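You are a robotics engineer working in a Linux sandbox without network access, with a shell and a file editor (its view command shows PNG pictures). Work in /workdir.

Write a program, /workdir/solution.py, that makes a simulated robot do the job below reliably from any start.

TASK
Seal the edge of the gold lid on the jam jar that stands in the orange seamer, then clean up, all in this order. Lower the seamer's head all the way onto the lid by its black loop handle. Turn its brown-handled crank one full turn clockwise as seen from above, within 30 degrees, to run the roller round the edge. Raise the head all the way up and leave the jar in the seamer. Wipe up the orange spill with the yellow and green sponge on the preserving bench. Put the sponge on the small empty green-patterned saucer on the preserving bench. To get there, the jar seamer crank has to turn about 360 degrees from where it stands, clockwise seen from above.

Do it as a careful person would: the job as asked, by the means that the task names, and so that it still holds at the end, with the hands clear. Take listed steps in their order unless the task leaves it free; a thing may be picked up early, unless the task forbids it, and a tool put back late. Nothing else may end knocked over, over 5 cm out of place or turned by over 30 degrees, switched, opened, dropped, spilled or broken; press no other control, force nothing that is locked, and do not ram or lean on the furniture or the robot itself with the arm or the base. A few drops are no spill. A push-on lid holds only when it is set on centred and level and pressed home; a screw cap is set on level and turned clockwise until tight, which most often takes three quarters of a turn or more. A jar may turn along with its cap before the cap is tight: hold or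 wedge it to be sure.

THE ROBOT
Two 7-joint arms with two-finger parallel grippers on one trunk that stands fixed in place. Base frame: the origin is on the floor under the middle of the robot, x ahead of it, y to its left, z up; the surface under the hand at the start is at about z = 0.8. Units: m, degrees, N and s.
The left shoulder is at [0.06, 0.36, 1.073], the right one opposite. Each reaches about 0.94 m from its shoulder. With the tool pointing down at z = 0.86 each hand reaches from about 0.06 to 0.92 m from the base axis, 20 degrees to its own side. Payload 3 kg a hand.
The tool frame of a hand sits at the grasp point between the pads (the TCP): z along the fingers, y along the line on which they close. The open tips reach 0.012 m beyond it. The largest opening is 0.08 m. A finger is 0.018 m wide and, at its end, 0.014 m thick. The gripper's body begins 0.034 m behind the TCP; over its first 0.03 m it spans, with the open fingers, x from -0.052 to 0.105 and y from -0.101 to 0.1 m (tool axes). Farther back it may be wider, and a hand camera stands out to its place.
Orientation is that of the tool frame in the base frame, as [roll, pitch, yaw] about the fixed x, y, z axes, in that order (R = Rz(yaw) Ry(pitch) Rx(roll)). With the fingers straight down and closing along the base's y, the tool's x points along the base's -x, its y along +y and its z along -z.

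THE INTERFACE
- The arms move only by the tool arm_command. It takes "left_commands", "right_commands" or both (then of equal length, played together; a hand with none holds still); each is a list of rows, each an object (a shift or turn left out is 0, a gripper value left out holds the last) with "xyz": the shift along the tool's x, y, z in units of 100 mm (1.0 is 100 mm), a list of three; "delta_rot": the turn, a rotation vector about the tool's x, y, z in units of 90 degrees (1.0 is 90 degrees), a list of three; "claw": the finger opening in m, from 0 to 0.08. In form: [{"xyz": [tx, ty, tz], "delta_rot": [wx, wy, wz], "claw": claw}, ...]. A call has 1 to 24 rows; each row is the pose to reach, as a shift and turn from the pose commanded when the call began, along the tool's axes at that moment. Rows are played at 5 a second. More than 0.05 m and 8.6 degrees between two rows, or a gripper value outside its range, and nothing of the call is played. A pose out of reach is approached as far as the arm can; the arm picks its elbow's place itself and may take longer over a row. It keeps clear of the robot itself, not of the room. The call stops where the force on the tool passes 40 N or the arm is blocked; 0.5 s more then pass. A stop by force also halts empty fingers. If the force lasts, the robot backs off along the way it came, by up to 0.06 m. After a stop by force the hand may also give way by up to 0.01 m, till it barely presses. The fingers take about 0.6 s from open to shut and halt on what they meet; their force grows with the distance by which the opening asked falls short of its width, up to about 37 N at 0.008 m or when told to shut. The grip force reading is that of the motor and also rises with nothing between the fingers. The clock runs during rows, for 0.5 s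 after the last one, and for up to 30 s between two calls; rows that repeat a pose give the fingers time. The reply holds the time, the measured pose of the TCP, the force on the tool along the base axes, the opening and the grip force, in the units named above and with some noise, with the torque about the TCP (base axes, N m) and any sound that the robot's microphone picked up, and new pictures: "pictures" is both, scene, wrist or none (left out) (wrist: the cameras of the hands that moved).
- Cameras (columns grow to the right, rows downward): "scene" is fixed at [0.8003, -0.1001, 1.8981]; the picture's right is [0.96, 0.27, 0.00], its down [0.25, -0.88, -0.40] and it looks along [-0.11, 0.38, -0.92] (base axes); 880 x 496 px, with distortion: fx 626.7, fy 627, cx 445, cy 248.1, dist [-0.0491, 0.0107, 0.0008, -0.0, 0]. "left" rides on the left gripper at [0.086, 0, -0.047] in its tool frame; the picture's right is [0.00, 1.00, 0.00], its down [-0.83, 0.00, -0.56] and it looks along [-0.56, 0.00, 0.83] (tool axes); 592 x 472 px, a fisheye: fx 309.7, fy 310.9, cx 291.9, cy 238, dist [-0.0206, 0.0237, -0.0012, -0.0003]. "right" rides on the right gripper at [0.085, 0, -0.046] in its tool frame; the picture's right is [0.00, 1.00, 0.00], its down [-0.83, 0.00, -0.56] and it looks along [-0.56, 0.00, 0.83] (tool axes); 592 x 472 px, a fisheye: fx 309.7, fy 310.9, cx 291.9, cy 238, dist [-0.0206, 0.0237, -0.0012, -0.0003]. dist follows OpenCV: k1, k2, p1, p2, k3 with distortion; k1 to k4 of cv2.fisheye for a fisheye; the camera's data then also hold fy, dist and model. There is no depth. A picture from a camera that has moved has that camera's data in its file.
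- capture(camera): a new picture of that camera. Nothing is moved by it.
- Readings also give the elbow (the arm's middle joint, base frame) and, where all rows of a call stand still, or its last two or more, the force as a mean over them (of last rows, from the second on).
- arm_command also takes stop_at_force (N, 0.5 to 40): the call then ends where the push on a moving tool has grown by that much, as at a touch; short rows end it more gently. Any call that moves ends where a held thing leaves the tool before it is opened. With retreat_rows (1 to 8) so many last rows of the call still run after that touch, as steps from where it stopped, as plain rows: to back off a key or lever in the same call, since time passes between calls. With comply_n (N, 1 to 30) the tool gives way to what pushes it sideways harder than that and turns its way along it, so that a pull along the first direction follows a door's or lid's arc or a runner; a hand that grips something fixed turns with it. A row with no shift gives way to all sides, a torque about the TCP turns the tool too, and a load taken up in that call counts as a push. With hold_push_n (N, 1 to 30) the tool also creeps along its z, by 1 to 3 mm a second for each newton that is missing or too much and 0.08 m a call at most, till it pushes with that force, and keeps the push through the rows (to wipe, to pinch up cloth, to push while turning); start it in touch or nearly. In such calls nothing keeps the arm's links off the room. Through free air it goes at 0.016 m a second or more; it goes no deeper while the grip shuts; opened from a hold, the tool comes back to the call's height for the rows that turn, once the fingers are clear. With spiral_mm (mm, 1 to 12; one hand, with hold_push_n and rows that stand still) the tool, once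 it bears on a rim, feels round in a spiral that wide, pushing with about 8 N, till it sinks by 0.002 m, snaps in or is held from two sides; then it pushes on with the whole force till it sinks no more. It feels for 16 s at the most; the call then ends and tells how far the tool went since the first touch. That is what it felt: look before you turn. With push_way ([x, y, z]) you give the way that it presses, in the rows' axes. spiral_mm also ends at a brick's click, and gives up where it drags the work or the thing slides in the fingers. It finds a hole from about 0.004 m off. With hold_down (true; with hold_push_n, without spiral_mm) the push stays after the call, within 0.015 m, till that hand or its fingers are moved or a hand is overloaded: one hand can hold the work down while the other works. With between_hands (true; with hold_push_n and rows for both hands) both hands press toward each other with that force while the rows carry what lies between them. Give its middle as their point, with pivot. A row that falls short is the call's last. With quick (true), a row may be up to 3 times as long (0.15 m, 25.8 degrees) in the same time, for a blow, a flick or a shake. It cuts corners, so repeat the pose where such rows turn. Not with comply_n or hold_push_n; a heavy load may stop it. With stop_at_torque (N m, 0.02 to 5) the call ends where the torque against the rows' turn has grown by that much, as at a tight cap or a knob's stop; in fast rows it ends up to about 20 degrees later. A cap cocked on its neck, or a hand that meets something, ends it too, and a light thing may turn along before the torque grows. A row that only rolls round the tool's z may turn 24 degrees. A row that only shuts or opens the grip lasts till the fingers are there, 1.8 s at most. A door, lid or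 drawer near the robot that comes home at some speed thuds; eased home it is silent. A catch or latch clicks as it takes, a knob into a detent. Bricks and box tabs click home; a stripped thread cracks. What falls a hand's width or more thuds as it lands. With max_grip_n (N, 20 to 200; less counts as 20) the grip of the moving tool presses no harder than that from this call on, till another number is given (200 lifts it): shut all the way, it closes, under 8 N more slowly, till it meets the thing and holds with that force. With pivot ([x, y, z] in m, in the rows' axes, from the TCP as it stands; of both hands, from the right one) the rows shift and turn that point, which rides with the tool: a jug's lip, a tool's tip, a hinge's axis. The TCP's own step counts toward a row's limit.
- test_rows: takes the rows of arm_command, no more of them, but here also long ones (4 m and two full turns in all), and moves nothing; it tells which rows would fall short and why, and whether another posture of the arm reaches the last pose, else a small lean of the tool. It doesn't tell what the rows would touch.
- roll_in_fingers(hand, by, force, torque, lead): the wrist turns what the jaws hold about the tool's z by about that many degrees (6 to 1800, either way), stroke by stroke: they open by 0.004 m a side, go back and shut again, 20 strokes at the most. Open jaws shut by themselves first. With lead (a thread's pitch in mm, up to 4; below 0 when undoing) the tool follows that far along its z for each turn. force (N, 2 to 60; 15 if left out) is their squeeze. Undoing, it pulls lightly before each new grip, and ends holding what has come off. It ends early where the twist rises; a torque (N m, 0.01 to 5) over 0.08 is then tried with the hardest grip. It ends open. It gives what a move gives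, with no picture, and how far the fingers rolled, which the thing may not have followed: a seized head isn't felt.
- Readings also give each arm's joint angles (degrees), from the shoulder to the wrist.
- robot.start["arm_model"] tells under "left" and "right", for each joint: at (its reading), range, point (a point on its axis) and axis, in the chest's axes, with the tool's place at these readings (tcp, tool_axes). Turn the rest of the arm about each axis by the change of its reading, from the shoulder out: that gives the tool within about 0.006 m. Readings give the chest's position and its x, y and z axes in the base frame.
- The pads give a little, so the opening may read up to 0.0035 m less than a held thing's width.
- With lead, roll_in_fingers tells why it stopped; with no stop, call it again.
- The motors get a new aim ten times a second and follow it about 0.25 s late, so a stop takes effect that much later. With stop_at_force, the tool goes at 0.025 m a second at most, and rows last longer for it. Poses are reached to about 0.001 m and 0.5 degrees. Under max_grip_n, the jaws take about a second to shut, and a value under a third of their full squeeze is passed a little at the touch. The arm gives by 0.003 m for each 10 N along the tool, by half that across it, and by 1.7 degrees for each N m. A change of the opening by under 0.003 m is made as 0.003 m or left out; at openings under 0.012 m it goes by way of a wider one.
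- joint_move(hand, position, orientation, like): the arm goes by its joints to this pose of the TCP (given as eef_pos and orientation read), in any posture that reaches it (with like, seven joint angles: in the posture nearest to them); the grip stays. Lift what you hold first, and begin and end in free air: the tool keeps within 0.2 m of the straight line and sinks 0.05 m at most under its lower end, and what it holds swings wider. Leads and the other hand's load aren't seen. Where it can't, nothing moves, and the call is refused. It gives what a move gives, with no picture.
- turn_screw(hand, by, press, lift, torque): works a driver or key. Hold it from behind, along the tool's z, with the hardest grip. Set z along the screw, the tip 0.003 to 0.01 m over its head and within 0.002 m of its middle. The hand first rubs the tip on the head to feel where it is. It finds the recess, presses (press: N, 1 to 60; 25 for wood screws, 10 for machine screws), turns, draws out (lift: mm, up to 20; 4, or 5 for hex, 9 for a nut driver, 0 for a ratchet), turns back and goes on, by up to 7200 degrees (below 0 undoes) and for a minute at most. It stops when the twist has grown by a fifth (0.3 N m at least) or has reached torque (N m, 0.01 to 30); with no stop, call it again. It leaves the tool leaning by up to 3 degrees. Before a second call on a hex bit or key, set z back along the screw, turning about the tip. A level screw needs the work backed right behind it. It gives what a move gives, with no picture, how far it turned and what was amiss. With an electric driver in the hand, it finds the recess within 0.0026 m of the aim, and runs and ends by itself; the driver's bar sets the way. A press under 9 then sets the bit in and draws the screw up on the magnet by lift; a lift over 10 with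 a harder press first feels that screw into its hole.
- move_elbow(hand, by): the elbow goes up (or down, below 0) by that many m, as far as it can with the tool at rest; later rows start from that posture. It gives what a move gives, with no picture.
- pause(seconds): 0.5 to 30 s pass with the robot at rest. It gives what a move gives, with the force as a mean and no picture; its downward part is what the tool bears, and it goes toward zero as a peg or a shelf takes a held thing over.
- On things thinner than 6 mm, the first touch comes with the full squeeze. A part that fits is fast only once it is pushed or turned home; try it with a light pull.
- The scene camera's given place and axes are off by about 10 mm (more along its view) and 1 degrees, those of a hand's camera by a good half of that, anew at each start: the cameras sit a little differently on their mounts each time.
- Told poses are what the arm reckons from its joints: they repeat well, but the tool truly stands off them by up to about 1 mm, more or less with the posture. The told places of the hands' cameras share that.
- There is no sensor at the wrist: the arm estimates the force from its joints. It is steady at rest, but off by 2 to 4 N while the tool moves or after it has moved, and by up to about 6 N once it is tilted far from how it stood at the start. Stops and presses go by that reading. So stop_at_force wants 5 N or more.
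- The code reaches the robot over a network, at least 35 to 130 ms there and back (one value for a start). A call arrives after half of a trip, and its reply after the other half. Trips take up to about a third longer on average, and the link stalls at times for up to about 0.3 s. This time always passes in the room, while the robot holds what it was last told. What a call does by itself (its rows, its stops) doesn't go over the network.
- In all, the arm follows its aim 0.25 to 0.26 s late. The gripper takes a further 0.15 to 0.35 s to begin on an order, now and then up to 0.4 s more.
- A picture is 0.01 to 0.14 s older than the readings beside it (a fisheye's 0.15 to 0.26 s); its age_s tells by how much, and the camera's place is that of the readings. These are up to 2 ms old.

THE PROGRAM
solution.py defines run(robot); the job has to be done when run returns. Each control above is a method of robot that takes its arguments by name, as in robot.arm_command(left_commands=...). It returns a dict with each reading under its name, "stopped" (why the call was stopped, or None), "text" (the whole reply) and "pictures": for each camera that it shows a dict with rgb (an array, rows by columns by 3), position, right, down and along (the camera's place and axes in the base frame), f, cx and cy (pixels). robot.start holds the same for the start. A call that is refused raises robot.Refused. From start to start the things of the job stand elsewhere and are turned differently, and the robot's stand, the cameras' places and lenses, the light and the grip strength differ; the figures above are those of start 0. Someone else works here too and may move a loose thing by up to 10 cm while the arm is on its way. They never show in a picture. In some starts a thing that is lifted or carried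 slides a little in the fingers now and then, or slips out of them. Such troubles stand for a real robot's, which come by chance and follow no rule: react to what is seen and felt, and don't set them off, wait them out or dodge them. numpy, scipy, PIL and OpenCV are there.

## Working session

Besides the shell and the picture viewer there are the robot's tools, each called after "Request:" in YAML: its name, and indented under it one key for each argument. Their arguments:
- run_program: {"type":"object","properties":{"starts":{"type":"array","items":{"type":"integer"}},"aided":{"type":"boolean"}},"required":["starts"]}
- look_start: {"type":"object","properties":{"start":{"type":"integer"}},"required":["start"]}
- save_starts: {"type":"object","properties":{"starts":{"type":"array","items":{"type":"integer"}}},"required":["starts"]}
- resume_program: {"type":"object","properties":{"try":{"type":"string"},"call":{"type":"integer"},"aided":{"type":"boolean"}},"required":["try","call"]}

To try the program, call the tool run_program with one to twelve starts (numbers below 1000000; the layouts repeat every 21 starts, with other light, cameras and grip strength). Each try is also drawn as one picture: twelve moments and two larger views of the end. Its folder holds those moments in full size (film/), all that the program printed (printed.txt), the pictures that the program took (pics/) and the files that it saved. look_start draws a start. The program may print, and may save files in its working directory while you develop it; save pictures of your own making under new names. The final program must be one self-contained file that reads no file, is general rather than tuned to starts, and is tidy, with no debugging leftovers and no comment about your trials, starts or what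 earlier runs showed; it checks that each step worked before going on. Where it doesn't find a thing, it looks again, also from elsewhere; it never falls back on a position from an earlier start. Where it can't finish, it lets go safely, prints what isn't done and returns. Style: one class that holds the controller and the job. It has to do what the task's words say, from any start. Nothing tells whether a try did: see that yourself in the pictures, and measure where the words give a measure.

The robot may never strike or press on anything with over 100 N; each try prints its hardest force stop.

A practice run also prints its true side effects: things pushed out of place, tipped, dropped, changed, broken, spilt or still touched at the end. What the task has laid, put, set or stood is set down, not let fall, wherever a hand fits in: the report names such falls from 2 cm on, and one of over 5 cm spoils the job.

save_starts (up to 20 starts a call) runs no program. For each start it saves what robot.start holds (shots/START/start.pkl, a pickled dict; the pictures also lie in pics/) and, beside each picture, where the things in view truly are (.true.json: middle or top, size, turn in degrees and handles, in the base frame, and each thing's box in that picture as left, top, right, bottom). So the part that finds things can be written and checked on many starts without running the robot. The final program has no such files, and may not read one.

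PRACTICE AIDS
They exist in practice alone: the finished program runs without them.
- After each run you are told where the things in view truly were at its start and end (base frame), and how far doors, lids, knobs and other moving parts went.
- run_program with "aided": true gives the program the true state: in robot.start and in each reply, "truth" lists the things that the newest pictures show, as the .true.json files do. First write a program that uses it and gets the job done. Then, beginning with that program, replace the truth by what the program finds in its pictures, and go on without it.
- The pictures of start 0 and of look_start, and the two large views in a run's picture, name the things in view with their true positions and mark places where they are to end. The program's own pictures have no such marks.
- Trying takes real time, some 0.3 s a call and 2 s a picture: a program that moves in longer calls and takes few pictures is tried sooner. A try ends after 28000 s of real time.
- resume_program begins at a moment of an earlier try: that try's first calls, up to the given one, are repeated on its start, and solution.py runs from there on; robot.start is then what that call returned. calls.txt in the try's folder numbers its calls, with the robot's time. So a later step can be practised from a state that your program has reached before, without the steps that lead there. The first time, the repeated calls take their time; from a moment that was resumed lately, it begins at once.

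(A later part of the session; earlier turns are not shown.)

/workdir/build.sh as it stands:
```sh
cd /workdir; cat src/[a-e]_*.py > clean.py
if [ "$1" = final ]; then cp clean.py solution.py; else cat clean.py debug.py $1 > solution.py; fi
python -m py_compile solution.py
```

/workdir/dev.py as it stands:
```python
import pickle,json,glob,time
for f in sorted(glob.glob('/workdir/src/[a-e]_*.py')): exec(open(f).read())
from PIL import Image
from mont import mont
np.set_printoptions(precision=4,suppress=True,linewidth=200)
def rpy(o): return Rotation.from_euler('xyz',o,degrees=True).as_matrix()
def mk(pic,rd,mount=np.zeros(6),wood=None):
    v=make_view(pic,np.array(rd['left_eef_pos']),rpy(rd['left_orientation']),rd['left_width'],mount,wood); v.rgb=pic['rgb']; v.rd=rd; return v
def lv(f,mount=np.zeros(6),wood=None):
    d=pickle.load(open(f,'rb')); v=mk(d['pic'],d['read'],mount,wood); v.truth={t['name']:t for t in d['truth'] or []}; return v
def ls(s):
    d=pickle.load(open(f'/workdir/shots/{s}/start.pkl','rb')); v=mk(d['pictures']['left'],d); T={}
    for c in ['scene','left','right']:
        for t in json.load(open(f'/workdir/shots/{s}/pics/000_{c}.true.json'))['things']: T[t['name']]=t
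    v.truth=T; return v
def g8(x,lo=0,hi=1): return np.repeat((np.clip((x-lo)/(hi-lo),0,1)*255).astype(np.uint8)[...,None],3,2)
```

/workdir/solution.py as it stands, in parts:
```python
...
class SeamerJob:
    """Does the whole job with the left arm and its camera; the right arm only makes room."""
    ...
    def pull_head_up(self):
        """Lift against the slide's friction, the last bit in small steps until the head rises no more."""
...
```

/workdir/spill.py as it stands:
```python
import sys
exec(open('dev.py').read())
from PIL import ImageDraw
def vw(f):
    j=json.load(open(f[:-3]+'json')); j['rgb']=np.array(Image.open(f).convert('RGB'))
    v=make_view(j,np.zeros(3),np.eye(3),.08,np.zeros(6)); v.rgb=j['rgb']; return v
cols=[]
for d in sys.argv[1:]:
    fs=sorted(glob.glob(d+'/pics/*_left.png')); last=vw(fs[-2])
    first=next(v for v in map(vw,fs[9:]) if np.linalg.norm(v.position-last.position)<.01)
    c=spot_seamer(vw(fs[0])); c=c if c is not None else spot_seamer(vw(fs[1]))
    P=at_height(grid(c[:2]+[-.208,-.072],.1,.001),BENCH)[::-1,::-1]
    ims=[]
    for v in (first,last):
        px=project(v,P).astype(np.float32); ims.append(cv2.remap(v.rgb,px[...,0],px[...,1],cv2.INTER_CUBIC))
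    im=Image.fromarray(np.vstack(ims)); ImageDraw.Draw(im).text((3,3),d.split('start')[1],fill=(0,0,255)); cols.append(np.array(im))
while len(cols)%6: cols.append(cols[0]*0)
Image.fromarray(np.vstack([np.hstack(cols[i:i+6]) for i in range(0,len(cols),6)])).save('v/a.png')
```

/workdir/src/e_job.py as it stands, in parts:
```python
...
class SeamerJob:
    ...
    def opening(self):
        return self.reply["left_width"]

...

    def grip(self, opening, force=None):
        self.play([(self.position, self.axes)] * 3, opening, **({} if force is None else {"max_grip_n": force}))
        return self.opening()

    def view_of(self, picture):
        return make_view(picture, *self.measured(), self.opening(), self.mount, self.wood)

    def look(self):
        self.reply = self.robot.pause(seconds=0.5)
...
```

Request:
run_program:
  starts: [21015,49261,163334,252039,420061,630083,840084,945106,11657,190894,360600,700007]

```text
start 21015: the program ran to its end; ended at 328 s after 188 calls; force stops 1, the hardest at 40 N; side effects: none; picture: runs/030_start21015/film.png
truly, at the start (base frame, m): jar seamer head middle [0.89, 0.247, 1.027], slid to 0.04 (shut 0.0, open 0.106); jar seamer crank middle [0.797, 0.233, 1.099], turned to 0.0 degrees (shut 0.0, open 360.0); sponge middle [0.675, 0.302, 0.816]; saucer middle [0.6, 0.01, 0.809], turned 0.0 degrees
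truly, at the end (base frame, m): jar seamer head middle [0.89, 0.247, 1.067], slid to -0.0 (shut 0.0, open 0.106); jar seamer crank middle [0.797, 0.231, 1.139], turned to 358.3 degrees (shut 0.0, open 360.0); sponge middle [0.6, 0.01, 0.822]; saucer middle [0.6, 0.01, 0.809], turned 0.0 degrees; open apricot jam jar middle [0.58, 0.39, 0.853], turned -90.0 degrees; fruit dryer dial middle [0.671, -0.4, 1.078], turned to 0.0 degrees (shut 0.0, open 180.0); canning lid middle [0.86, 0.24, 0.93], turned 0.0 degrees; open apricot jam jar middle [0.86, 0.24, 0.873], turned 0.0 degrees
truly, parts that move: jar seamer head slides from 0 (shut) to 106 (open) mm: 40 at the start, -0 to 104.2 on the way, -0 at the end; jar seamer crank turns from 0 (shut) to 360 (open) degrees: 0 at the start, 0 to 358.3 on the way, 358.3 at the end; fruit dryer dial turns from 0 (shut) to 180 (open) degrees: 0 at the start, 0 to 0 on the way, 0 at the end; tomato press crank turns from 0 (shut) to 360 (open) degrees: -0 at the start, -0 to -0 on the way, -0 at the end; fruit dryer door turns from 0 (shut) to 115 (open) degrees: 0 at the start, 0 to 0 on the way, 0 at the end; fruit dryer top tray slides from 0 (shut) to 190 (open) mm: 0 at the start, 0 to 0 on the way, 0 at the end
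The lid is sealed, the spill is wiped up and the sponge lies on the saucer.

start 49261: the program ran to its end; ended at 334 s after 186 calls; force stops 1, the hardest at 40 N; side effects: none; picture: runs/030_start49261/film.png
truly, at the start (base frame, m): jar seamer head middle [0.94, 0.297, 1.027], slid to 0.04 (shut 0.0, open 0.106); jar seamer crank middle [0.847, 0.283, 1.099], turned to 0.0 degrees (shut 0.0, open 360.0); sponge middle [0.569, 0.223, 0.816]; saucer middle [0.615, 0.075, 0.809], turned -9.0 degrees; fruit dryer dial middle [0.721, -0.35, 1.078], turned to 0.0 degrees (shut 0.0, open 180.0); fruit dryer door middle [0.724, -0.256, 0.925], turned to 0.0 degrees (shut 0.0, open 115.0)
truly, at the end (base frame, m): jar seamer head middle [0.94, 0.297, 1.067], slid to 0.0 (shut 0.0, open 0.106); jar seamer crank middle [0.847, 0.28, 1.139], turned to 357.5 degrees (shut 0.0, open 360.0); sponge middle [0.613, 0.076, 0.822]; saucer middle [0.615, 0.075, 0.809], turned -9.0 degrees; open apricot jam jar middle [0.63, 0.44, 0.853], turned -90.0 degrees; fruit dryer dial middle [0.721, -0.35, 1.078], turned to 0.0 degrees (shut 0.0, open 180.0); canning lid middle [0.91, 0.29, 0.93], turned 0.0 degrees; open apricot jam jar middle [0.91, 0.29, 0.873], turned 0.0 degrees
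truly, parts that move: jar seamer head slides from 0 (shut) to 106 (open) mm: 40 at the start, -0 to 104.2 on the way, 0 at the end; jar seamer crank turns from 0 (shut) to 360 (open) degrees: 0 at the start, -0.3 to 357.5 on the way, 357.5 at the end; fruit dryer dial turns from 0 (shut) to 180 (open) degrees: 0 at the start, 0 to 0 on the way, 0 at the end; fruit dryer door turns from 0 (shut) to 115 (open) degrees: 0 at the start, 0 to 0 on the way, 0 at the end; tomato press crank turns from 0 (shut) to 360 (open) degrees: -0 at the start, -0 to -0 on the way, -0 at the end; fruit dryer top tray slides from 0 (shut) to 190 (open) mm: 0 at the start, 0 to 0 on the way, 0 at the end
The lid is sealed, the spill is wiped up and the sponge lies on the saucer.

start 163334: the program ran to its end; ended at 352 s after 188 calls; force stops 0; side effects: none; picture: runs/030_start163334/film.png
truly, at the start (base frame, m): jar seamer head middle [0.94, 0.297, 1.027], slid to 0.04 (shut 0.0, open 0.106); jar seamer crank middle [0.847, 0.283, 1.099], turned to 0.0 degrees (shut 0.0, open 360.0); sponge middle [0.555, 0.345, 0.816]; saucer middle [0.65, 0.06, 0.809], turned 0.0 degrees
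truly, at the end (base frame, m): jar seamer head middle [0.94, 0.297, 1.067], slid to 0.0 (shut 0.0, open 0.106); jar seamer crank middle [0.847, 0.28, 1.139], turned to 357.8 degrees (shut 0.0, open 360.0); sponge middle [0.651, 0.061, 0.822]; saucer middle [0.65, 0.06, 0.809], turned 0.0 degrees; open apricot jam jar middle [0.63, 0.44, 0.853], turned -90.0 degrees; fruit dryer dial middle [0.721, -0.35, 1.078], turned to 0.0 degrees (shut 0.0, open 180.0); canning lid middle [0.91, 0.29, 0.93], turned 0.0 degrees; open apricot jam jar middle [0.91, 0.29, 0.873], turned 0.0 degrees
truly, parts that move: jar seamer head slides from 0 (shut) to 106 (open) mm: 40 at the start, -0 to 104.2 on the way, 0 at the end; jar seamer crank turns from 0 (shut) to 360 (open) degrees: 0 at the start, -0.2 to 357.8 on the way, 357.8 at the end; fruit dryer dial turns from 0 (shut) to 180 (open) degrees: 0 at the start, 0 to 0 on the way, 0 at the end; tomato press crank turns from 0 (shut) to 360 (open) degrees: -0 at the start, -0 to -0 on the way, -0 at the end; fruit dryer door turns from 0 (shut) to 115 (open) degrees: 0 at the start, 0 to 0 on the way, 0 at the end; fruit dryer top tray slides from 0 (shut) to 190 (open) mm: 0 at the start, 0 to 0 on the way, 0 at the end
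The lid is sealed, the spill is wiped up and the sponge lies on the saucer.

start 252039: the program ran to its end; ended at 385 s after 196 calls; force stops 0; side effects: none; picture: runs/030_start252039/film.png
truly, at the start (base frame, m): jar seamer head middle [0.94, 0.297, 1.027], slid to 0.04 (shut 0.0, open 0.106); jar seamer crank middle [0.847, 0.283, 1.099], turned to 0.0 degrees (shut 0.0, open 360.0); sponge middle [0.742, 0.393, 0.816]; saucer middle [0.576, 0.112, 0.809], turned -90.0 degrees; fruit dryer dial middle [0.721, -0.35, 1.078], turned to 0.0 degrees (shut 0.0, open 180.0); fruit dryer door middle [0.724, -0.256, 0.925], turned to 0.0 degrees (shut 0.0, open 115.0)
truly, at the end (base frame, m): jar seamer head middle [0.94, 0.297, 1.067], slid to 0.0 (shut 0.0, open 0.106); jar seamer crank middle [0.847, 0.279, 1.139], turned to 357.0 degrees (shut 0.0, open 360.0); sponge middle [0.573, 0.112, 0.822]; saucer middle [0.576, 0.112, 0.809], turned -90.0 degrees; open apricot jam jar middle [0.63, 0.44, 0.853], turned -90.0 degrees; fruit dryer dial middle [0.721, -0.35, 1.078], turned to 0.0 degrees (shut 0.0, open 180.0); canning lid middle [0.91, 0.29, 0.93], turned 0.0 degrees; open apricot jam jar middle [0.91, 0.29, 0.873], turned 0.0 degrees
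truly, parts that move: jar seamer head slides from 0 (shut) to 106 (open) mm: 40 at the start, -0 to 104.2 on the way, 0 at the end; jar seamer crank turns from 0 (shut) to 360 (open) degrees: 0 at the start, -0.7 to 357 on the way, 357 at the end; fruit dryer dial turns from 0 (shut) to 180 (open) degrees: 0 at the start, 0 to 0 on the way, 0 at the end; fruit dryer door turns from 0 (shut) to 115 (open) degrees: 0 at the start, 0 to 0 on the way, 0 at the end; tomato press crank turns from 0 (shut) to 360 (open) degrees: -0 at the start, -0 to -0 on the way, -0 at the end
The lid is sealed, the spill is wiped up and the sponge lies on the saucer.

start 420061: the program ran to its end; ended at 385 s after 203 calls; force stops 0; side effects: none; picture: runs/030_start420061/film.png
truly, at the start (base frame, m): jar seamer head middle [0.94, 0.297, 1.027], slid to 0.04 (shut 0.0, open 0.106); jar seamer crank middle [0.847, 0.283, 1.099], turned to 0.0 degrees (shut 0.0, open 360.0); sponge middle [0.594, 0.321, 0.816]; saucer middle [0.65, 0.06, 0.809], turned 0.0 degrees
truly, at the end (base frame, m): jar seamer head middle [0.94, 0.297, 1.067], slid to 0.0 (shut 0.0, open 0.106); jar seamer crank middle [0.847, 0.281, 1.139], turned to 358.2 degrees (shut 0.0, open 360.0); sponge middle [0.651, 0.059, 0.822]; saucer middle [0.65, 0.06, 0.809], turned 0.0 degrees; open apricot jam jar middle [0.63, 0.44, 0.853], turned -90.0 degrees; fruit dryer dial middle [0.721, -0.35, 1.078], turned to 0.0 degrees (shut 0.0, open 180.0); canning lid middle [0.91, 0.29, 0.93], turned 0.0 degrees; open apricot jam jar middle [0.91, 0.29, 0.873], turned 0.0 degrees
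truly, parts that move: jar seamer head slides from 0 (shut) to 106 (open) mm: 40 at the start, -0 to 104.2 on the way, 0 at the end; jar seamer crank turns from 0 (shut) to 360 (open) degrees: 0 at the start, -0.2 to 358.2 on the way, 358.2 at the end; fruit dryer dial turns from 0 (shut) to 180 (open) degrees: 0 at the start, 0 to 0 on the way, 0 at the end; tomato press crank turns from 0 (shut) to 360 (open) degrees: -0 at the start, -0 to -0 on the way, -0 at the end; fruit dryer door turns from 0 (shut) to 115 (open) degrees: 0 at the start, 0 to 0 on the way, 0 at the end; fruit dryer top tray slides from 0 (shut) to 190 (open) mm: 0 at the start, 0 to 0 on the way, 0 at the end
The lid is sealed, the spill is wiped up and the sponge lies on the saucer.

start 630083: the program ran to its end; ended at 372 s after 199 calls; force stops 0; side effects: none; picture: runs/030_start630083/film.png
truly, at the start (base frame, m): jar seamer head middle [0.89, 0.247, 1.027], slid to 0.04 (shut 0.0, open 0.106); jar seamer crank middle [0.797, 0.233, 1.099], turned to 0.0 degrees (shut 0.0, open 360.0); sponge middle [0.716, 0.368, 0.816]; saucer middle [0.637, 0.029, 0.809], turned -177.0 degrees
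truly, at the end (base frame, m): jar seamer head middle [0.89, 0.247, 1.067], slid to 0.0 (shut 0.0, open 0.106); jar seamer crank middle [0.797, 0.229, 1.139], turned to 357.2 degrees (shut 0.0, open 360.0); sponge middle [0.634, 0.027, 0.822]; saucer middle [0.637, 0.029, 0.809], turned -177.0 degrees; open apricot jam jar middle [0.58, 0.39, 0.853], turned -90.0 degrees; fruit dryer dial middle [0.671, -0.4, 1.078], turned to 0.0 degrees (shut 0.0, open 180.0); canning lid middle [0.86, 0.24, 0.93], turned 0.0 degrees; open apricot jam jar middle [0.86, 0.24, 0.873], turned 0.0 degrees
truly, parts that move: jar seamer head slides from 0 (shut) to 106 (open) mm: 40 at the start, -0 to 104.2 on the way, 0 at the end; jar seamer crank turns from 0 (shut) to 360 (open) degrees: 0 at the start, 0 to 357.2 on the way, 357.2 at the end; fruit dryer dial turns from 0 (shut) to 180 (open) degrees: 0 at the start, 0 to 0 on the way, 0 at the end; tomato press crank turns from 0 (shut) to 360 (open) degrees: -0 at the start, -0 to -0 on the way, -0 at the end; fruit dryer door turns from 0 (shut) to 115 (open) degrees: 0 at the start, 0 to 0 on the way, 0 at the end; fruit dryer top tray slides from 0 (shut) to 190 (open) mm: 0 at the start, 0 to 0 on the way, 0 at the end
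The lid is sealed, the spill is wiped up and the sponge lies on the saucer.

start 840084: the program ran to its end; ended at 353 s after 187 calls; force stops 0; side effects: none; picture: runs/030_start840084/film.png
truly, at the start (base frame, m): jar seamer head middle [0.89, 0.247, 1.027], slid to 0.04 (shut 0.0, open 0.106); jar seamer crank middle [0.797, 0.233, 1.099], turned to 0.0 degrees (shut 0.0, open 360.0); sponge middle [0.531, 0.21, 0.816]; saucer middle [0.538, 0.019, 0.809], turned -98.0 degrees
truly, at the end (base frame, m): jar seamer head middle [0.89, 0.247, 1.067], slid to 0.0 (shut 0.0, open 0.106); jar seamer crank middle [0.797, 0.232, 1.139], turned to 359.3 degrees (shut 0.0, open 360.0); sponge middle [0.538, 0.02, 0.822]; saucer middle [0.538, 0.019, 0.809], turned -98.0 degrees; open apricot jam jar middle [0.58, 0.39, 0.853], turned -90.0 degrees; fruit dryer dial middle [0.671, -0.4, 1.078], turned to 0.0 degrees (shut 0.0, open 180.0); canning lid middle [0.86, 0.24, 0.93], turned 0.0 degrees; open apricot jam jar middle [0.86, 0.24, 0.873], turned 0.0 degrees
truly, parts that move: jar seamer head slides from 0 (shut) to 106 (open) mm: 40 at the start, -0 to 104.2 on the way, 0 at the end; jar seamer crank turns from 0 (shut) to 360 (open) degrees: 0 at the start, 0 to 359.3 on the way, 359.3 at the end; fruit dryer dial turns from 0 (shut) to 180 (open) degrees: 0 at the start, 0 to 0 on the way, 0 at the end; tomato press crank turns from 0 (shut) to 360 (open) degrees: -0 at the start, -0 to -0 on the way, -0 at the end; fruit dryer door turns from 0 (shut) to 115 (open) degrees: 0 at the start, 0 to 0 on the way, 0 at the end; fruit dryer top tray slides from 0 (shut) to 190 (open) mm: 0 at the start, 0 to 0 on the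 way, 0 at the end
The lid is sealed, the spill is wiped up and the sponge lies on the saucer.

start 945106: the program ran to its end; ended at 375 s after 202 calls; force stops 0; side effects: none; picture: runs/030_start945106/film.png
truly, at the start (base frame, m): jar seamer head middle [0.89, 0.297, 1.027], slid to 0.04 (shut 0.0, open 0.106); jar seamer crank middle [0.797, 0.283, 1.099], turned to 0.0 degrees (shut 0.0, open 360.0); sponge middle [0.632, 0.336, 0.816]; saucer middle [0.618, 0.062, 0.809], turned 95.0 degrees
truly, at the end (base frame, m): jar seamer head middle [0.89, 0.297, 1.067], slid to 0.0 (shut 0.0, open 0.106); jar seamer crank middle [0.797, 0.28, 1.139], turned to 357.6 degrees (shut 0.0, open 360.0); sponge middle [0.62, 0.061, 0.822]; saucer middle [0.618, 0.062, 0.809], turned 95.0 degrees; open apricot jam jar middle [0.58, 0.44, 0.853], turned -90.0 degrees; fruit dryer dial middle [0.671, -0.35, 1.078], turned to 0.0 degrees (shut 0.0, open 180.0); canning lid middle [0.86, 0.29, 0.93], turned 0.0 degrees; open apricot jam jar middle [0.86, 0.29, 0.873], turned 0.0 degrees
truly, parts that move: jar seamer head slides from 0 (shut) to 106 (open) mm: 40 at the start, -0 to 104.2 on the way, 0 at the end; jar seamer crank turns from 0 (shut) to 360 (open) degrees: 0 at the start, -0.9 to 357.6 on the way, 357.6 at the end; fruit dryer dial turns from 0 (shut) to 180 (open) degrees: 0 at the start, 0 to 0 on the way, 0 at the end; tomato press crank turns from 0 (shut) to 360 (open) degrees: -0 at the start, -0 to -0 on the way, -0 at the end; fruit dryer door turns from 0 (shut) to 115 (open) degrees: 0 at the start, 0 to 0 on the way, 0 at the end; fruit dryer top tray slides from 0 (shut) to 190 (open) mm: 0 at the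 start, 0 to 0 on the way, 0 at the end
The lid is sealed, the spill is wiped up and the sponge lies on the saucer.

start 11657: the program ran to its end; ended at 346 s after 195 calls; force stops 1, the hardest at 40 N; side effects: none; picture: runs/030_start11657/film.png
truly, at the start (base frame, m): jar seamer head middle [0.94, 0.297, 1.027], slid to 0.04 (shut 0.0, open 0.106); jar seamer crank middle [0.847, 0.283, 1.099], turned to 0.0 degrees (shut 0.0, open 360.0); sponge middle [0.569, 0.329, 0.816]; saucer middle [0.623, 0.063, 0.809], turned -173.0 degrees
truly, at the end (base frame, m): jar seamer head middle [0.94, 0.297, 1.067], slid to 0.0 (shut 0.0, open 0.106); jar seamer crank middle [0.847, 0.28, 1.139], turned to 357.6 degrees (shut 0.0, open 360.0); sponge middle [0.623, 0.063, 0.822]; saucer middle [0.623, 0.063, 0.809], turned -173.0 degrees; open apricot jam jar middle [0.63, 0.44, 0.853], turned -90.0 degrees; fruit dryer dial middle [0.721, -0.35, 1.078], turned to 0.0 degrees (shut 0.0, open 180.0); canning lid middle [0.91, 0.29, 0.93], turned 0.0 degrees; open apricot jam jar middle [0.91, 0.29, 0.873], turned 0.0 degrees
truly, parts that move: jar seamer head slides from 0 (shut) to 106 (open) mm: 40 at the start, -0 to 104.2 on the way, 0 at the end; jar seamer crank turns from 0 (shut) to 360 (open) degrees: 0 at the start, -0.3 to 357.6 on the way, 357.6 at the end; fruit dryer dial turns from 0 (shut) to 180 (open) degrees: 0 at the start, 0 to 0 on the way, 0 at the end; tomato press crank turns from 0 (shut) to 360 (open) degrees: -0 at the start, -0 to -0 on the way, -0 at the end; fruit dryer door turns from 0 (shut) to 115 (open) degrees: 0 at the start, 0 to 0 on the way, 0 at the end; fruit dryer top tray slides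 from 0 (shut) to 190 (open) mm: 0 at the start, 0 to 0 on the way, 0 at the end
The lid is sealed, the spill is wiped up and the sponge lies on the saucer.

start 190894: the program ran to its end; ended at 360 s after 197 calls; force stops 0; side effects: none; picture: runs/030_start190894/film.png
truly, at the start (base frame, m): jar seamer head middle [0.89, 0.247, 1.027], slid to 0.04 (shut 0.0, open 0.106); jar seamer crank middle [0.797, 0.233, 1.099], turned to 0.0 degrees (shut 0.0, open 360.0); sponge middle [0.692, 0.381, 0.816]; saucer middle [0.658, 0.024, 0.809], turned -2.0 degrees; fruit dryer dial middle [0.671, -0.4, 1.078], turned to 0.0 degrees (shut 0.0, open 180.0); fruit dryer door middle [0.674, -0.306, 0.925], turned to 0.0 degrees (shut 0.0, open 115.0); salt bag middle [0.943, -0.104, 1.489], turned -83.0 degrees; salt bag middle [0.942, 0.011, 1.489], turned -91.0 degrees
truly, at the end (base frame, m): jar seamer head middle [0.89, 0.247, 1.067], slid to 0.0 (shut 0.0, open 0.106); jar seamer crank middle [0.797, 0.231, 1.139], turned to 358.3 degrees (shut 0.0, open 360.0); sponge middle [0.656, 0.024, 0.822]; saucer middle [0.658, 0.024, 0.809], turned -2.0 degrees; open apricot jam jar middle [0.58, 0.39, 0.853], turned -90.0 degrees; fruit dryer dial middle [0.671, -0.4, 1.078], turned to 0.0 degrees (shut 0.0, open 180.0); canning lid middle [0.86, 0.24, 0.93], turned 0.0 degrees; open apricot jam jar middle [0.86, 0.24, 0.873], turned 0.0 degrees
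truly, parts that move: jar seamer head slides from 0 (shut) to 106 (open) mm: 40 at the start, -0 to 104.2 on the way, 0 at the end; jar seamer crank turns from 0 (shut) to 360 (open) degrees: 0 at the start, 0 to 358.3 on the way, 358.3 at the end; fruit dryer dial turns from 0 (shut) to 180 (open) degrees: 0 at the start, 0 to 0 on the way, 0 at the end; fruit dryer door turns from 0 (shut) to 115 (open) degrees: 0 at the start, 0 to 0 on the way, 0 at the end; tomato press crank turns from 0 (shut) to 360 (open) degrees: -0 at the start, -0 to -0 on the way, -0 at the end; fruit dryer top tray slides from 0 (shut) to 190 (open) mm: 0 at the start, 0 to 0 on the way, 0 at the end
The lid is sealed, the spill is wiped up and the sponge lies on the saucer.

start 360600: the program ran to its end; ended at 386 s after 204 calls; force stops 0; side effects: none; picture: runs/030_start360600/film.png
truly, at the start (base frame, m): jar seamer head middle [0.89, 0.297, 1.027], slid to 0.04 (shut 0.0, open 0.106); jar seamer crank middle [0.797, 0.283, 1.099], turned to 0.0 degrees (shut 0.0, open 360.0); sponge middle [0.698, 0.379, 0.816]; saucer middle [0.547, 0.074, 0.809], turned -171.0 degrees; fruit dryer dial middle [0.671, -0.35, 1.078], turned to 0.0 degrees (shut 0.0, open 180.0); open apricot jam jar middle [0.58, 0.44, 0.853], turned -90.0 degrees
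truly, at the end (base frame, m): jar seamer head middle [0.89, 0.297, 1.067], slid to 0.0 (shut 0.0, open 0.106); jar seamer crank middle [0.797, 0.28, 1.139], turned to 357.3 degrees (shut 0.0, open 360.0); sponge middle [0.547, 0.073, 0.822]; saucer middle [0.547, 0.074, 0.809], turned -171.0 degrees; open apricot jam jar middle [0.58, 0.44, 0.853], turned -90.0 degrees; fruit dryer dial middle [0.671, -0.35, 1.078], turned to 0.0 degrees (shut 0.0, open 180.0); canning lid middle [0.86, 0.29, 0.93], turned 0.0 degrees; open apricot jam jar middle [0.86, 0.29, 0.873], turned 0.0 degrees
truly, parts that move: jar seamer head slides from 0 (shut) to 106 (open) mm: 40 at the start, -0 to 104.2 on the way, 0 at the end; jar seamer crank turns from 0 (shut) to 360 (open) degrees: 0 at the start, -1 to 357.3 on the way, 357.3 at the end; fruit dryer dial turns from 0 (shut) to 180 (open) degrees: 0 at the start, 0 to 0 on the way, 0 at the end; tomato press crank turns from 0 (shut) to 360 (open) degrees: -0 at the start, -0 to -0 on the way, -0 at the end; fruit dryer door turns from 0 (shut) to 115 (open) degrees: 0 at the start, 0 to 0 on the way, 0 at the end; fruit dryer top tray slides from 0 (shut) to 190 (open) mm: 0 at the start, 0 to 0 on the way, 0 at the end
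The lid is sealed, the spill is wiped up and the sponge lies on the saucer.

start 700007: the program ran to its end; ended at 373 s after 196 calls; force stops 0; side effects: none; picture: runs/030_start700007/film.png
truly, at the start (base frame, m): jar seamer head middle [0.89, 0.247, 1.027], slid to 0.04 (shut 0.0, open 0.106); jar seamer crank middle [0.797, 0.233, 1.099], turned to 0.0 degrees (shut 0.0, open 360.0); sponge middle [0.595, 0.277, 0.816]; saucer middle [0.543, 0.027, 0.809], turned 12.0 degrees
truly, at the end (base frame, m): jar seamer head middle [0.89, 0.247, 1.067], slid to 0.0 (shut 0.0, open 0.106); jar seamer crank middle [0.797, 0.23, 1.139], turned to 357.9 degrees (shut 0.0, open 360.0); sponge middle [0.543, 0.027, 0.822]; saucer middle [0.543, 0.027, 0.809], turned 12.0 degrees; open apricot jam jar middle [0.58, 0.39, 0.853], turned -90.0 degrees; fruit dryer dial middle [0.671, -0.4, 1.078], turned to 0.0 degrees (shut 0.0, open 180.0); canning lid middle [0.86, 0.24, 0.93], turned 0.0 degrees; open apricot jam jar middle [0.86, 0.24, 0.873], turned 0.0 degrees
truly, parts that move: jar seamer head slides from 0 (shut) to 106 (open) mm: 40 at the start, -0 to 104.2 on the way, 0 at the end; jar seamer crank turns from 0 (shut) to 360 (open) degrees: 0 at the start, -0.4 to 357.9 on the way, 357.9 at the end; fruit dryer dial turns from 0 (shut) to 180 (open) degrees: 0 at the start, 0 to 0 on the way, 0 at the end; tomato press crank turns from 0 (shut) to 360 (open) degrees: -0 at the start, -0 to -0 on the way, -0 at the end; fruit dryer door turns from 0 (shut) to 115 (open) degrees: 0 at the start, 0 to 0 on the way, 0 at the end; fruit dryer top tray slides from 0 (shut) to 190 (open) mm: 0 at the start, 0 to 0 on the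 way, 0 at the end
The lid is sealed, the spill is wiped up and the sponge lies on the saucer.
```

```bash
cd /workdir; python spill.py runs/030_*; python - <<'E'
import glob
for s in (21015,49261,11657):
    d=f'runs/030_start{s}'
    L=[l.split() for l in open(d+'/calls.txt')]
    t=[float(l[1]) for l in L]
    print(s,' '.join(f"{l[0]}{l[3][0]}:{b-a:.1f}" for l,a,b in list(zip(L[1:],t,t[1:]))[16:]))
    print()
E
```

```text
21015 18a:1.9 19p:1.1 20c:0.1 21a:1.6 22a:2.0 23a:1.5 24a:3.9 25a:1.3 26a:2.0 27a:1.8 28a:1.2 29p:1.0 30c:0.1 31a:2.3 32a:3.6 33a:3.4 34a:1.4 35a:1.6 36a:2.0 37a:2.1 38a:1.8 39a:1.8 40a:2.0 41a:2.0 42a:1.8 43a:1.1 44a:1.9 45a:2.0 46a:1.8 47a:1.6 48a:2.0 49a:2.0 50a:1.7 51a:1.6 52a:2.1 53a:2.2 54a:1.9 55a:1.6 56a:2.0 57a:2.0 58a:1.8 59a:1.8 60a:2.0 61a:2.1 62a:1.9 63a:1.7 64a:2.0 65a:2.5 66a:1.9 67a:1.6 68a:2.1 69a:2.0 70a:1.9 71a:1.6 72a:2.0 73a:2.0 74a:1.8 75a:1.8 76a:2.1 77a:2.0 78a:1.7 79a:1.8 80a:2.0 81a:2.0 82a:1.7 83a:1.6 84a:2.0 85a:2.0 86a:1.8 87a:1.6 88a:1.9 89a:2.0 90a:1.8 91a:1.8 92a:2.0 93a:2.4 94a:1.8 95a:1.5 96a:2.0 97a:2.0 98a:1.8 99a:1.8 100a:1.9 101a:2.0 102a:1.8 103a:1.8 104a:2.0 105a:2.0 106a:1.4 107a:1.8 108a:2.0 109a:2.0 110a:1.2 111a:1.7 112a:1.6 113p:1.1 114c:0.1 115a:1.8 116p:1.1 117c:0.0 118a:3.5 119a:2.5 120p:1.1 121c:0.0 122a:1.7 123a:1.9 124a:1.6 125a:4.8 126a:1.0 127a:1.0 128a:0.9 129a:1.0 130a:1.0 131a:1.4 132a:1.8 133a:1.3 134p:1.1 135c:0.0 136a:1.9 137a:3.0 138j:1.0 139a:1.2 140p:1.1 141c:0.0 142a:3.3 143p:1.0 144c:0.1 145a:3.6 146p:1.1 147c:0.1 148a:4.1 149a:4.0 150p:1.1 151c:0.0 152a:4.0 153p:1.1 154c:0.0 155a:2.9 156a:2.2 157a:1.1 158a:2.7 159a:2.3 160a:1.6 161a:2.6 162a:1.1 163a:2.8 164a:2.8 165a:1.0 166a:2.8 167a:2.7 168a:1.2 169a:1.0 170a:1.4 171p:1.0 172c:0.1 173a:2.6 174p:1.1 175c:0.1 176a:2.0 177a:1.8 178a:1.7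 179a:2.2 180a:2.6 181p:1.1 182c:0.0 183a:3.5 184p:1.0 185c:0.1 186a:3.3 187p:1.1 188c:0.1

49261 18a:1.8 19p:1.1 20c:0.0 21a:1.7 22a:2.0 23a:1.6 24a:3.9 25a:1.4 26a:2.4 27a:1.8 28a:1.3 29p:1.0 30c:0.1 31a:2.3 32a:3.6 33a:3.3 34a:1.4 35a:1.8 36a:2.0 37a:2.0 38a:1.8 39a:1.6 40a:2.0 41a:2.0 42a:1.8 43a:1.9 44a:2.0 45a:2.0 46a:1.8 47a:1.6 48a:2.1 49a:2.4 50a:1.8 51a:2.1 52a:1.9 53a:2.1 54a:1.7 55a:1.6 56a:2.0 57a:2.0 58a:2.0 59a:1.7 60a:2.0 61a:2.4 62a:2.6 63a:1.8 64a:2.0 65a:3.1 66a:1.8 67a:1.6 68a:2.0 69a:1.8 70a:1.8 71a:1.5 72a:2.0 73a:2.0 74a:1.8 75a:1.8 76a:2.0 77a:1.8 78a:1.8 79a:1.6 80a:2.0 81a:2.0 82a:1.7 83a:1.6 84a:2.0 85a:2.0 86a:2.0 87a:1.5 88a:2.0 89a:2.0 90a:1.8 91a:1.6 92a:2.0 93a:2.0 94a:1.8 95a:1.8 96a:1.9 97a:2.5 98a:1.8 99a:1.5 100a:2.0 101a:2.0 102a:1.8 103a:1.6 104a:2.0 105a:2.0 106a:1.6 107a:1.6 108a:2.0 109a:2.0 110a:1.1 111a:1.8 112a:1.8 113p:1.1 114c:0.1 115a:1.9 116p:1.1 117c:0.1 118a:3.5 119a:2.2 120p:1.1 121c:0.1 122a:1.6 123a:2.0 124a:1.1 125a:4.8 126a:1.0 127a:1.0 128a:1.0 129a:0.9 130a:1.0 131a:2.9 132a:1.5 133a:1.2 134p:1.1 135c:0.1 136a:1.9 137a:1.0 138a:3.0 139j:3.8 140a:1.2 141p:1.1 142c:0.1 143a:3.4 144p:1.2 145c:0.1 146a:3.5 147p:1.1 148c:0.1 149a:3.9 150a:4.6 151p:1.1 152c:0.1 153a:4.0 154p:1.1 155c:0.1 156a:2.8 157a:3.0 158a:1.2 159a:2.2 160a:2.7 161a:1.1 162a:2.8 163a:2.8 164a:1.0 165a:2.7 166a:2.8 167a:1.2 168a:1.4 169p:1.1 170c:0.1 171a:3.0 172p:1.1 173c:0.1 174a:2.0 175a:1.8 176a:1.8 177a:2.2 178a:2.6 179p:1.0 180c:0.1 181a:3.5 182p:1.1 183c:0.1 184a:3.6 185p:1.1 186c:0.0

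11657 18a:1.8 19p:1.2 20c:0.1 21a:1.7 22a:2.0 23a:1.6 24a:4.0 25a:1.4 26a:2.5 27a:1.8 28a:1.2 29p:1.2 30c:0.1 31a:2.2 32a:3.9 33a:3.4 34a:1.4 35a:1.9 36a:2.0 37a:2.0 38a:1.8 39a:2.2 40a:2.0 41a:2.0 42a:1.8 43a:1.7 44a:2.0 45a:2.5 46a:1.8 47a:1.8 48a:2.0 49a:2.1 50a:1.8 51a:1.8 52a:2.2 53a:2.5 54a:1.8 55a:1.6 56a:2.0 57a:2.1 58a:1.8 59a:1.8 60a:2.0 61a:2.5 62a:1.8 63a:1.8 64a:2.1 65a:2.0 66a:1.8 67a:1.7 68a:2.0 69a:2.0 70a:1.8 71a:1.6 72a:2.1 73a:2.6 74a:1.8 75a:1.7 76a:2.0 77a:2.0 78a:1.9 79a:1.8 80a:2.0 81a:2.2 82a:1.9 83a:1.6 84a:2.1 85a:2.0 86a:1.8 87a:1.7 88a:2.0 89a:2.2 90a:1.8 91a:1.8 92a:2.1 93a:2.0 94a:1.8 95a:1.9 96a:2.0 97a:2.0 98a:2.0 99a:2.1 100a:2.0 101a:2.5 102a:1.8 103a:1.8 104a:2.1 105a:1.9 106a:1.6 107a:1.8 108a:2.1 109a:2.0 110a:1.3 111a:1.8 112a:1.7 113p:1.1 114c:0.1 115a:2.0 116p:1.2 117c:0.1 118a:3.5 119a:2.2 120p:1.2 121c:0.1 122a:1.7 123a:2.0 124a:1.2 125a:4.8 126a:1.1 127a:1.0 128a:1.0 129a:1.0 130a:1.1 131a:1.0 132a:1.0 133a:1.0 134a:1.0 135a:1.2 136a:1.5 137a:1.5 138a:2.7 139a:1.6 140a:1.2 141p:1.2 142c:0.1 143a:1.9 144a:3.0 145a:1.0 146j:3.1 147a:1.2 148p:1.1 149c:0.1 150a:3.2 151p:1.1 152c:0.2 153a:3.3 154p:1.1 155c:0.1 156a:4.3 157a:1.7 158p:1.1 159c:0.2 160a:4.0 161p:1.1 162c:0.1 163a:2.9 164a:2.2 165a:1.3 166a:1.5 167a:1.2 168a:2.8 169a:1.2 170a:2.7 171a:2.8 172a:1.0 173a:2.8 174a:2.8 175a:1.2 176a:1.1 177a:1.4 178p:1.1 179c:0.1 180a:3.7 181p:1.1 182c:0.1 183a:2.1 184a:2.0 185a:1.8 186a:2.2 187a:2.7 188p:1.1 189c:0.1 190a:3.5 191p:1.2 192c:0.1 193a:3.8 194p:1.2 195c:0.1
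```

View /workdir/v/a.png

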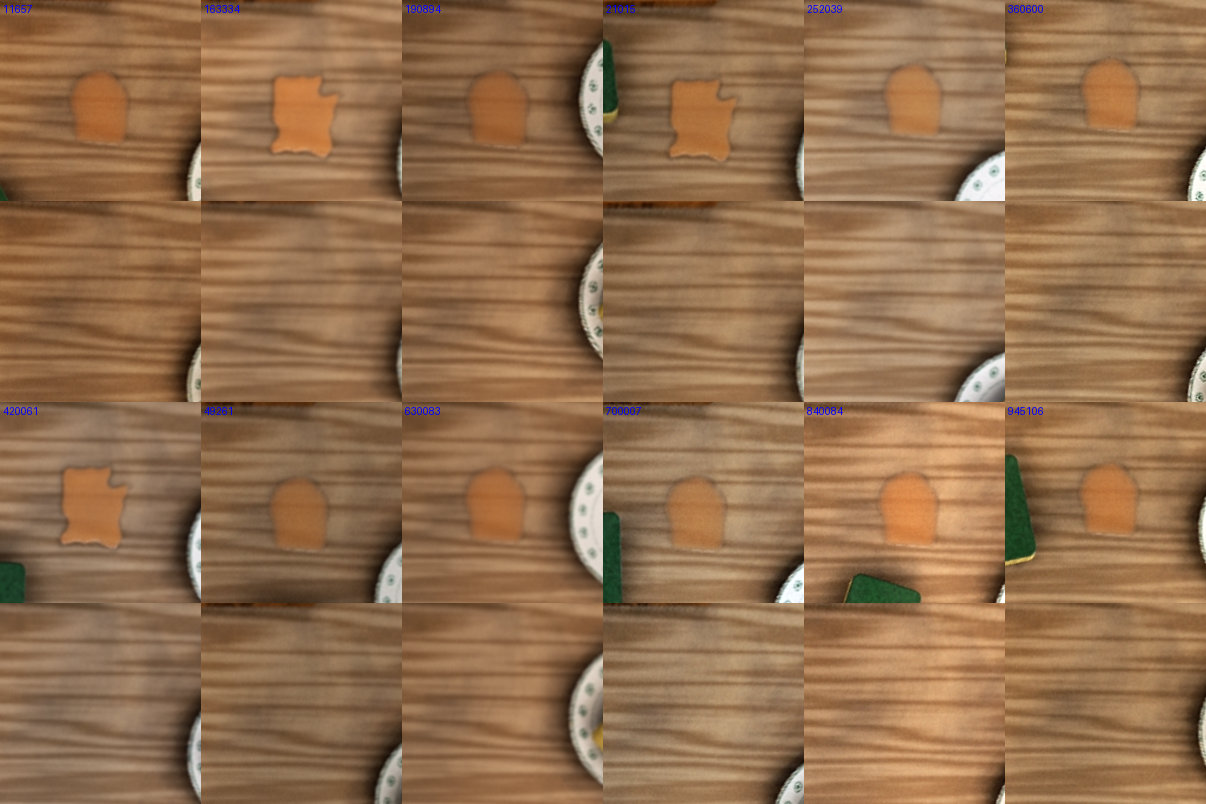

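```bash
cd /workdir && cat backup/final_v5.py > solution.py && cat >> solution.py <<'E'

def run(robot):
    j=SeamerJob(robot)
    def show(tag):
        r=j.reply; print(tag,r['t'],r['left_eef_pos'],np.round(r['left_orientation']),r['left_ft_force'],r['left_width'],r['left_grasp_force'],np.round(r['left_joint angles']).astype(int),[t['now'] for t in r.get('truth') or [] if 'head' in t['name']],(r['stopped'] or '')[:70],flush=True)
    show('start')
    play=j.play
    def p2(*a,**k):
        r=play(*a,**k); show(f'cmd {j.position[2]:.4f}'); return r
    j.play=p2
    print(j.pull_head_up())
E
```

```text
(no output)
```

Request:
resume_program:
  try: "030_start11657"
  call: 124
  aided: true

```text
start 11657: the program ran to its end; ended at 249 s after 13 calls; force stops 1, the hardest at 40 N; side effects: seamer head is still touched; spare sponge was laid on the spill, not wiped over it; picture: runs/031_start11657/film.png
truly, at the start (base frame, m): jar seamer head middle [0.94, 0.297, 1.027], slid to 0.04 (shut 0.0, open 0.106); jar seamer crank middle [0.847, 0.283, 1.099], turned to 0.0 degrees (shut 0.0, open 360.0); sponge middle [0.569, 0.329, 0.816]; saucer middle [0.623, 0.063, 0.809], turned -173.0 degrees
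truly, at the end (base frame, m): jar seamer head middle [0.94, 0.297, 1.067], slid to -0.0 (shut 0.0, open 0.106); jar seamer crank middle [0.847, 0.28, 1.139], turned to 357.6 degrees (shut 0.0, open 360.0); sponge middle [0.569, 0.329, 0.816]; saucer middle [0.623, 0.063, 0.809], turned -173.0 degrees; canning lid middle [0.91, 0.29, 0.93], turned 0.0 degrees; open apricot jam jar middle [0.91, 0.29, 0.873], turned 0.0 degrees; tomato press crank middle [0.91, 0.584, 0.963], turned to -0.0 degrees (shut 0.0, open 360.0); fruit dryer dial middle [0.721, -0.35, 1.078], turned to 0.0 degrees (shut 0.0, open 180.0); open apricot jam jar middle [0.63, 0.44, 0.853], turned -90.0 degrees; open apricot jam jar middle [0.95, 0.02, 0.853], turned 0.0 degrees; cucumbers jar middle [1.015, 0.375, 1.502], turned -70.0 degrees; enamel jug middle [0.893, 0.73, 0.863], turned 150.0 degrees; cucumbers jar middle [1.015, 0.253, 1.502], turned -105.0 degrees; canning lid middle [0.85, 0.03, 0.803], turned 0.0 degrees
truly, parts that move: jar seamer head slides from 0 (shut) to 106 (open) mm: 40 at the start, -0 to 104.2 on the way, -0 at the end; jar seamer crank turns from 0 (shut) to 360 (open) degrees: 0 at the start, -0.3 to 357.6 on the way, 357.6 at the end; fruit dryer dial turns from 0 (shut) to 180 (open) degrees: 0 at the start, 0 to 0 on the way, 0 at the end; tomato press crank turns from 0 (shut) to 360 (open) degrees: -0 at the start, -0 to -0 on the way, -0 at the end
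start 231.1 [0.9349, 0.3619, 0.9749] [115.  -1.  55.] [-1.4, -1.2, -2.4] 0.0211 21.1 [ -41   81   69   70  -27   13 -141] [0.104] stopped in row 1 (left hand): the force on the tool passed its limit a
cmd 1.0770 235.9 [0.9344, 0.3626, 1.0633] [116.   0.  55.] [-6.7, 2.1, -24.0] 0.0265 11.4 [ -42   72   69   71  -25   18 -135] [0.0191] 
cmd 1.0790 236.9 [0.934, 0.3627, 1.0655] [116.   0.  55.] [-5.8, 0.9, -24.8] 0.0266 11.1 [ -42   72   69   71  -25   18 -134] [0.017] 
cmd 1.0810 238.0 [0.9343, 0.3626, 1.0678] [116.   0.  55.] [-9.4, 3.2, -24.7] 0.0268 12.2 [ -42   71   69   70  -25   18 -134] [0.0148] 
cmd 1.0830 239.0 [0.9342, 0.3626, 1.069] [116.   0.  55.] [-6.4, 2.4, -24.1] 0.0266 11.0 [ -42   71   69   70  -25   18 -134] [0.0135] 
cmd 1.0850 240.0 [0.9342, 0.3627, 1.0714] [116.   0.  55.] [-9.0, 1.9, -23.5] 0.0268 12.0 [ -42   71   69   70  -25   18 -134] [0.011] 
cmd 1.0870 241.1 [0.9343, 0.3626, 1.0734] [116.   0.  55.] [-8.5, 2.4, -23.9] 0.0268 12.5 [ -42   71   69   70  -25   19 -134] [0.0091] 
cmd 1.0890 242.1 [0.9342, 0.3625, 1.0753] [116.   0.  55.] [-9.9, 2.3, -24.6] 0.0268 11.6 [ -42   71   70   70  -25   19 -134] [0.007] 
cmd 1.0910 243.1 [0.9342, 0.3625, 1.0769] [116.   0.  55.] [-10.7, 2.2, -24.4] 0.0268 12.1 [ -42   71   70   70  -25   19 -134] [0.0056] 
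cmd 1.0930 244.1 [0.9343, 0.3626, 1.0787] [116.   0.  55.] [-10.7, 2.6, -24.6] 0.0268 12.2 [ -42   70   70   70  -25   19 -134] [0.0037] 
cmd 1.0950 245.1 [0.9343, 0.3625, 1.0805] [116.   0.  55.] [-11.5, 1.5, -24.3] 0.0268 12.3 [ -42   70   70   70  -25   19 -134] [0.0019] 
cmd 1.0970 246.3 [0.9341, 0.3626, 1.0826] [116.   0.  55.] [-9.6, 2.3, -23.6] 0.027 12.1 [ -42   70   70   70  -25   19 -134] [-0.0] 
cmd 1.0990 247.8 [0.9343, 0.3626, 1.0828] [116.   0.  55.] [-9.3, 1.7, -30.0] 0.0275 14.3 [ -42   70   70   70  -24   20 -134] [-0.0] 
cmd 1.0868 249.3 [0.9336, 0.363, 1.0811] [115.  -0.  55.] [-8.5, 1.9, -13.2] 0.0238 7.0 [ -42   70   70   70  -25   18 -134] [-0.0] 
True
```

```bash
cd /workdir && python - <<'E'
p='src/e_job.py'; s=open(p).read()
old='''    def grip(self, opening, force=None):
        self.play([(self.position, self.axes)] * 3, opening, **({} if force is None else {"max_grip_n": force}))
        return self.opening()
'''
new='''    def grip(self, opening, force=None):
        """Open or shut the fingers, a second time if a stop has halted them."""
        limit = {} if force is None else {"max_grip_n": force}
        for _ in range(2):
            if self.play([(self.position, self.axes)] * 3, opening, **limit):
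                break
        return self.opening()
'''
assert old in s
open(p,'w').write(s.replace(old,new))
E
sh build.sh final && cp solution.py backup/final_v6.py && cat >> solution.py <<'E'

def run(robot):
    j=SeamerJob(robot)
    def show(tag):
        r=j.reply; print(tag,r['t'],r['left_eef_pos'],r['left_ft_force'],r['left_width'],r['left_grasp_force'],[t['now'] for t in r.get('truth') or [] if 'head' in t['name']],(r['stopped'] or '')[:70],flush=True)
    show('start')
    play=j.play
    def p2(*a,**k):
        r=play(*a,**k); show(f'cmd {j.position[2]:.4f}'); return r
    j.play=p2
    j.grip(0.0,30)
    print(j.pull_head_up())
E
```

```text
(no output)
```

Request:
resume_program:
  try: "030_start11657"
  call: 124
  aided: true

```text
start 11657: the program ran to its end; ended at 242 s after 6 calls; force stops 1, the hardest at 40 N; side effects: seamer head is still touched; spare sponge was laid on the spill, not wiped over it; picture: runs/032_start11657/film.png
truly, at the start (base frame, m): jar seamer head middle [0.94, 0.297, 1.027], slid to 0.04 (shut 0.0, open 0.106); jar seamer crank middle [0.847, 0.283, 1.099], turned to 0.0 degrees (shut 0.0, open 360.0); sponge middle [0.569, 0.329, 0.816]; saucer middle [0.623, 0.063, 0.809], turned -173.0 degrees
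truly, at the end (base frame, m): jar seamer head middle [0.94, 0.297, 1.067], slid to -0.0 (shut 0.0, open 0.106); jar seamer crank middle [0.847, 0.28, 1.139], turned to 357.6 degrees (shut 0.0, open 360.0); sponge middle [0.569, 0.329, 0.816]; saucer middle [0.623, 0.063, 0.809], turned -173.0 degrees; canning lid middle [0.91, 0.29, 0.93], turned 0.0 degrees; open apricot jam jar middle [0.91, 0.29, 0.873], turned 0.0 degrees; tomato press crank middle [0.91, 0.584, 0.963], turned to -0.0 degrees (shut 0.0, open 360.0); fruit dryer dial middle [0.721, -0.35, 1.078], turned to 0.0 degrees (shut 0.0, open 180.0); open apricot jam jar middle [0.63, 0.44, 0.853], turned -90.0 degrees; open apricot jam jar middle [0.95, 0.02, 0.853], turned 0.0 degrees; cucumbers jar middle [1.015, 0.375, 1.502], turned -70.0 degrees; enamel jug middle [0.893, 0.73, 0.863], turned 150.0 degrees; cucumbers jar middle [1.015, 0.253, 1.502], turned -105.0 degrees; canning lid middle [0.85, 0.03, 0.803], turned 0.0 degrees
truly, parts that move: jar seamer head slides from 0 (shut) to 106 (open) mm: 40 at the start, -0 to 104.2 on the way, -0 at the end; jar seamer crank turns from 0 (shut) to 360 (open) degrees: 0 at the start, 0 to 357.6 on the way, 357.6 at the end; tomato press crank turns from 0 (shut) to 360 (open) degrees: -0 at the start, -0 to -0 on the way, -0 at the end; fruit dryer dial turns from 0 (shut) to 180 (open) degrees: 0 at the start, 0 to 0 on the way, 0 at the end
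start 231.1 [0.9349, 0.3619, 0.9749] [-1.4, -1.2, -2.4] 0.0211 21.1 [0.104] stopped in row 1 (left hand): the force on the tool passed its limit a
cmd 0.9749 232.7 [0.9345, 0.3622, 0.975] [-2.5, -2.0, -1.0] 0.0209 21.0 [0.1042] 
cmd 1.0770 237.5 [0.9342, 0.3624, 1.0757] [-8.4, 0.1, -23.5] 0.0211 21.5 [0.0037] 
cmd 1.0790 238.6 [0.9344, 0.3623, 1.0773] [-8.5, 1.0, -24.2] 0.0211 20.4 [0.0018] 
cmd 1.0810 239.6 [0.9343, 0.3622, 1.0789] [-8.2, 1.0, -24.3] 0.0211 20.9 [0.0001] 
cmd 1.0830 240.6 [0.9343, 0.3622, 1.079] [-9.0, 1.3, -27.6] 0.0211 20.9 [-0.0] 
cmd 1.0830 241.6 [0.9343, 0.3622, 1.079] [-8.9, 1.1, -27.8] 0.0211 21.8 [-0.0] 
True
```

```bash
cd /workdir && sh build.sh final && md5sum solution.py backup/final_v6.py && diff backup/final_v5.py solution.py; tail -5 solution.py; python -c "print([s%21 for s in (5000,77010,123456,234567,345678,456789,567890,678901,789012,890123,901234,31415)])"
```

```text
4df591a285a554b2159b8786a25de29c  solution.py
4df591a285a554b2159b8786a25de29c  backup/final_v6.py
622c622,626
<         self.play([(self.position, self.axes)] * 3, opening, **({} if force is None else {"max_grip_n": force}))
---
>         """Open or shut the fingers, a second time if a stop has halted them."""
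>         limit = {} if force is None else {"max_grip_n": force}
>         for _ in range(2):
>             if self.play([(self.position, self.axes)] * 3, opening, **limit):
>                 break
        raise RuntimeError("some spill is left" if self.spill is not None else "the sponge is not on the saucer")


def run(robot):
    SeamerJob(robot).run()
[2, 3, 18, 18, 18, 18, 8, 13, 0, 17, 19, 20]
```

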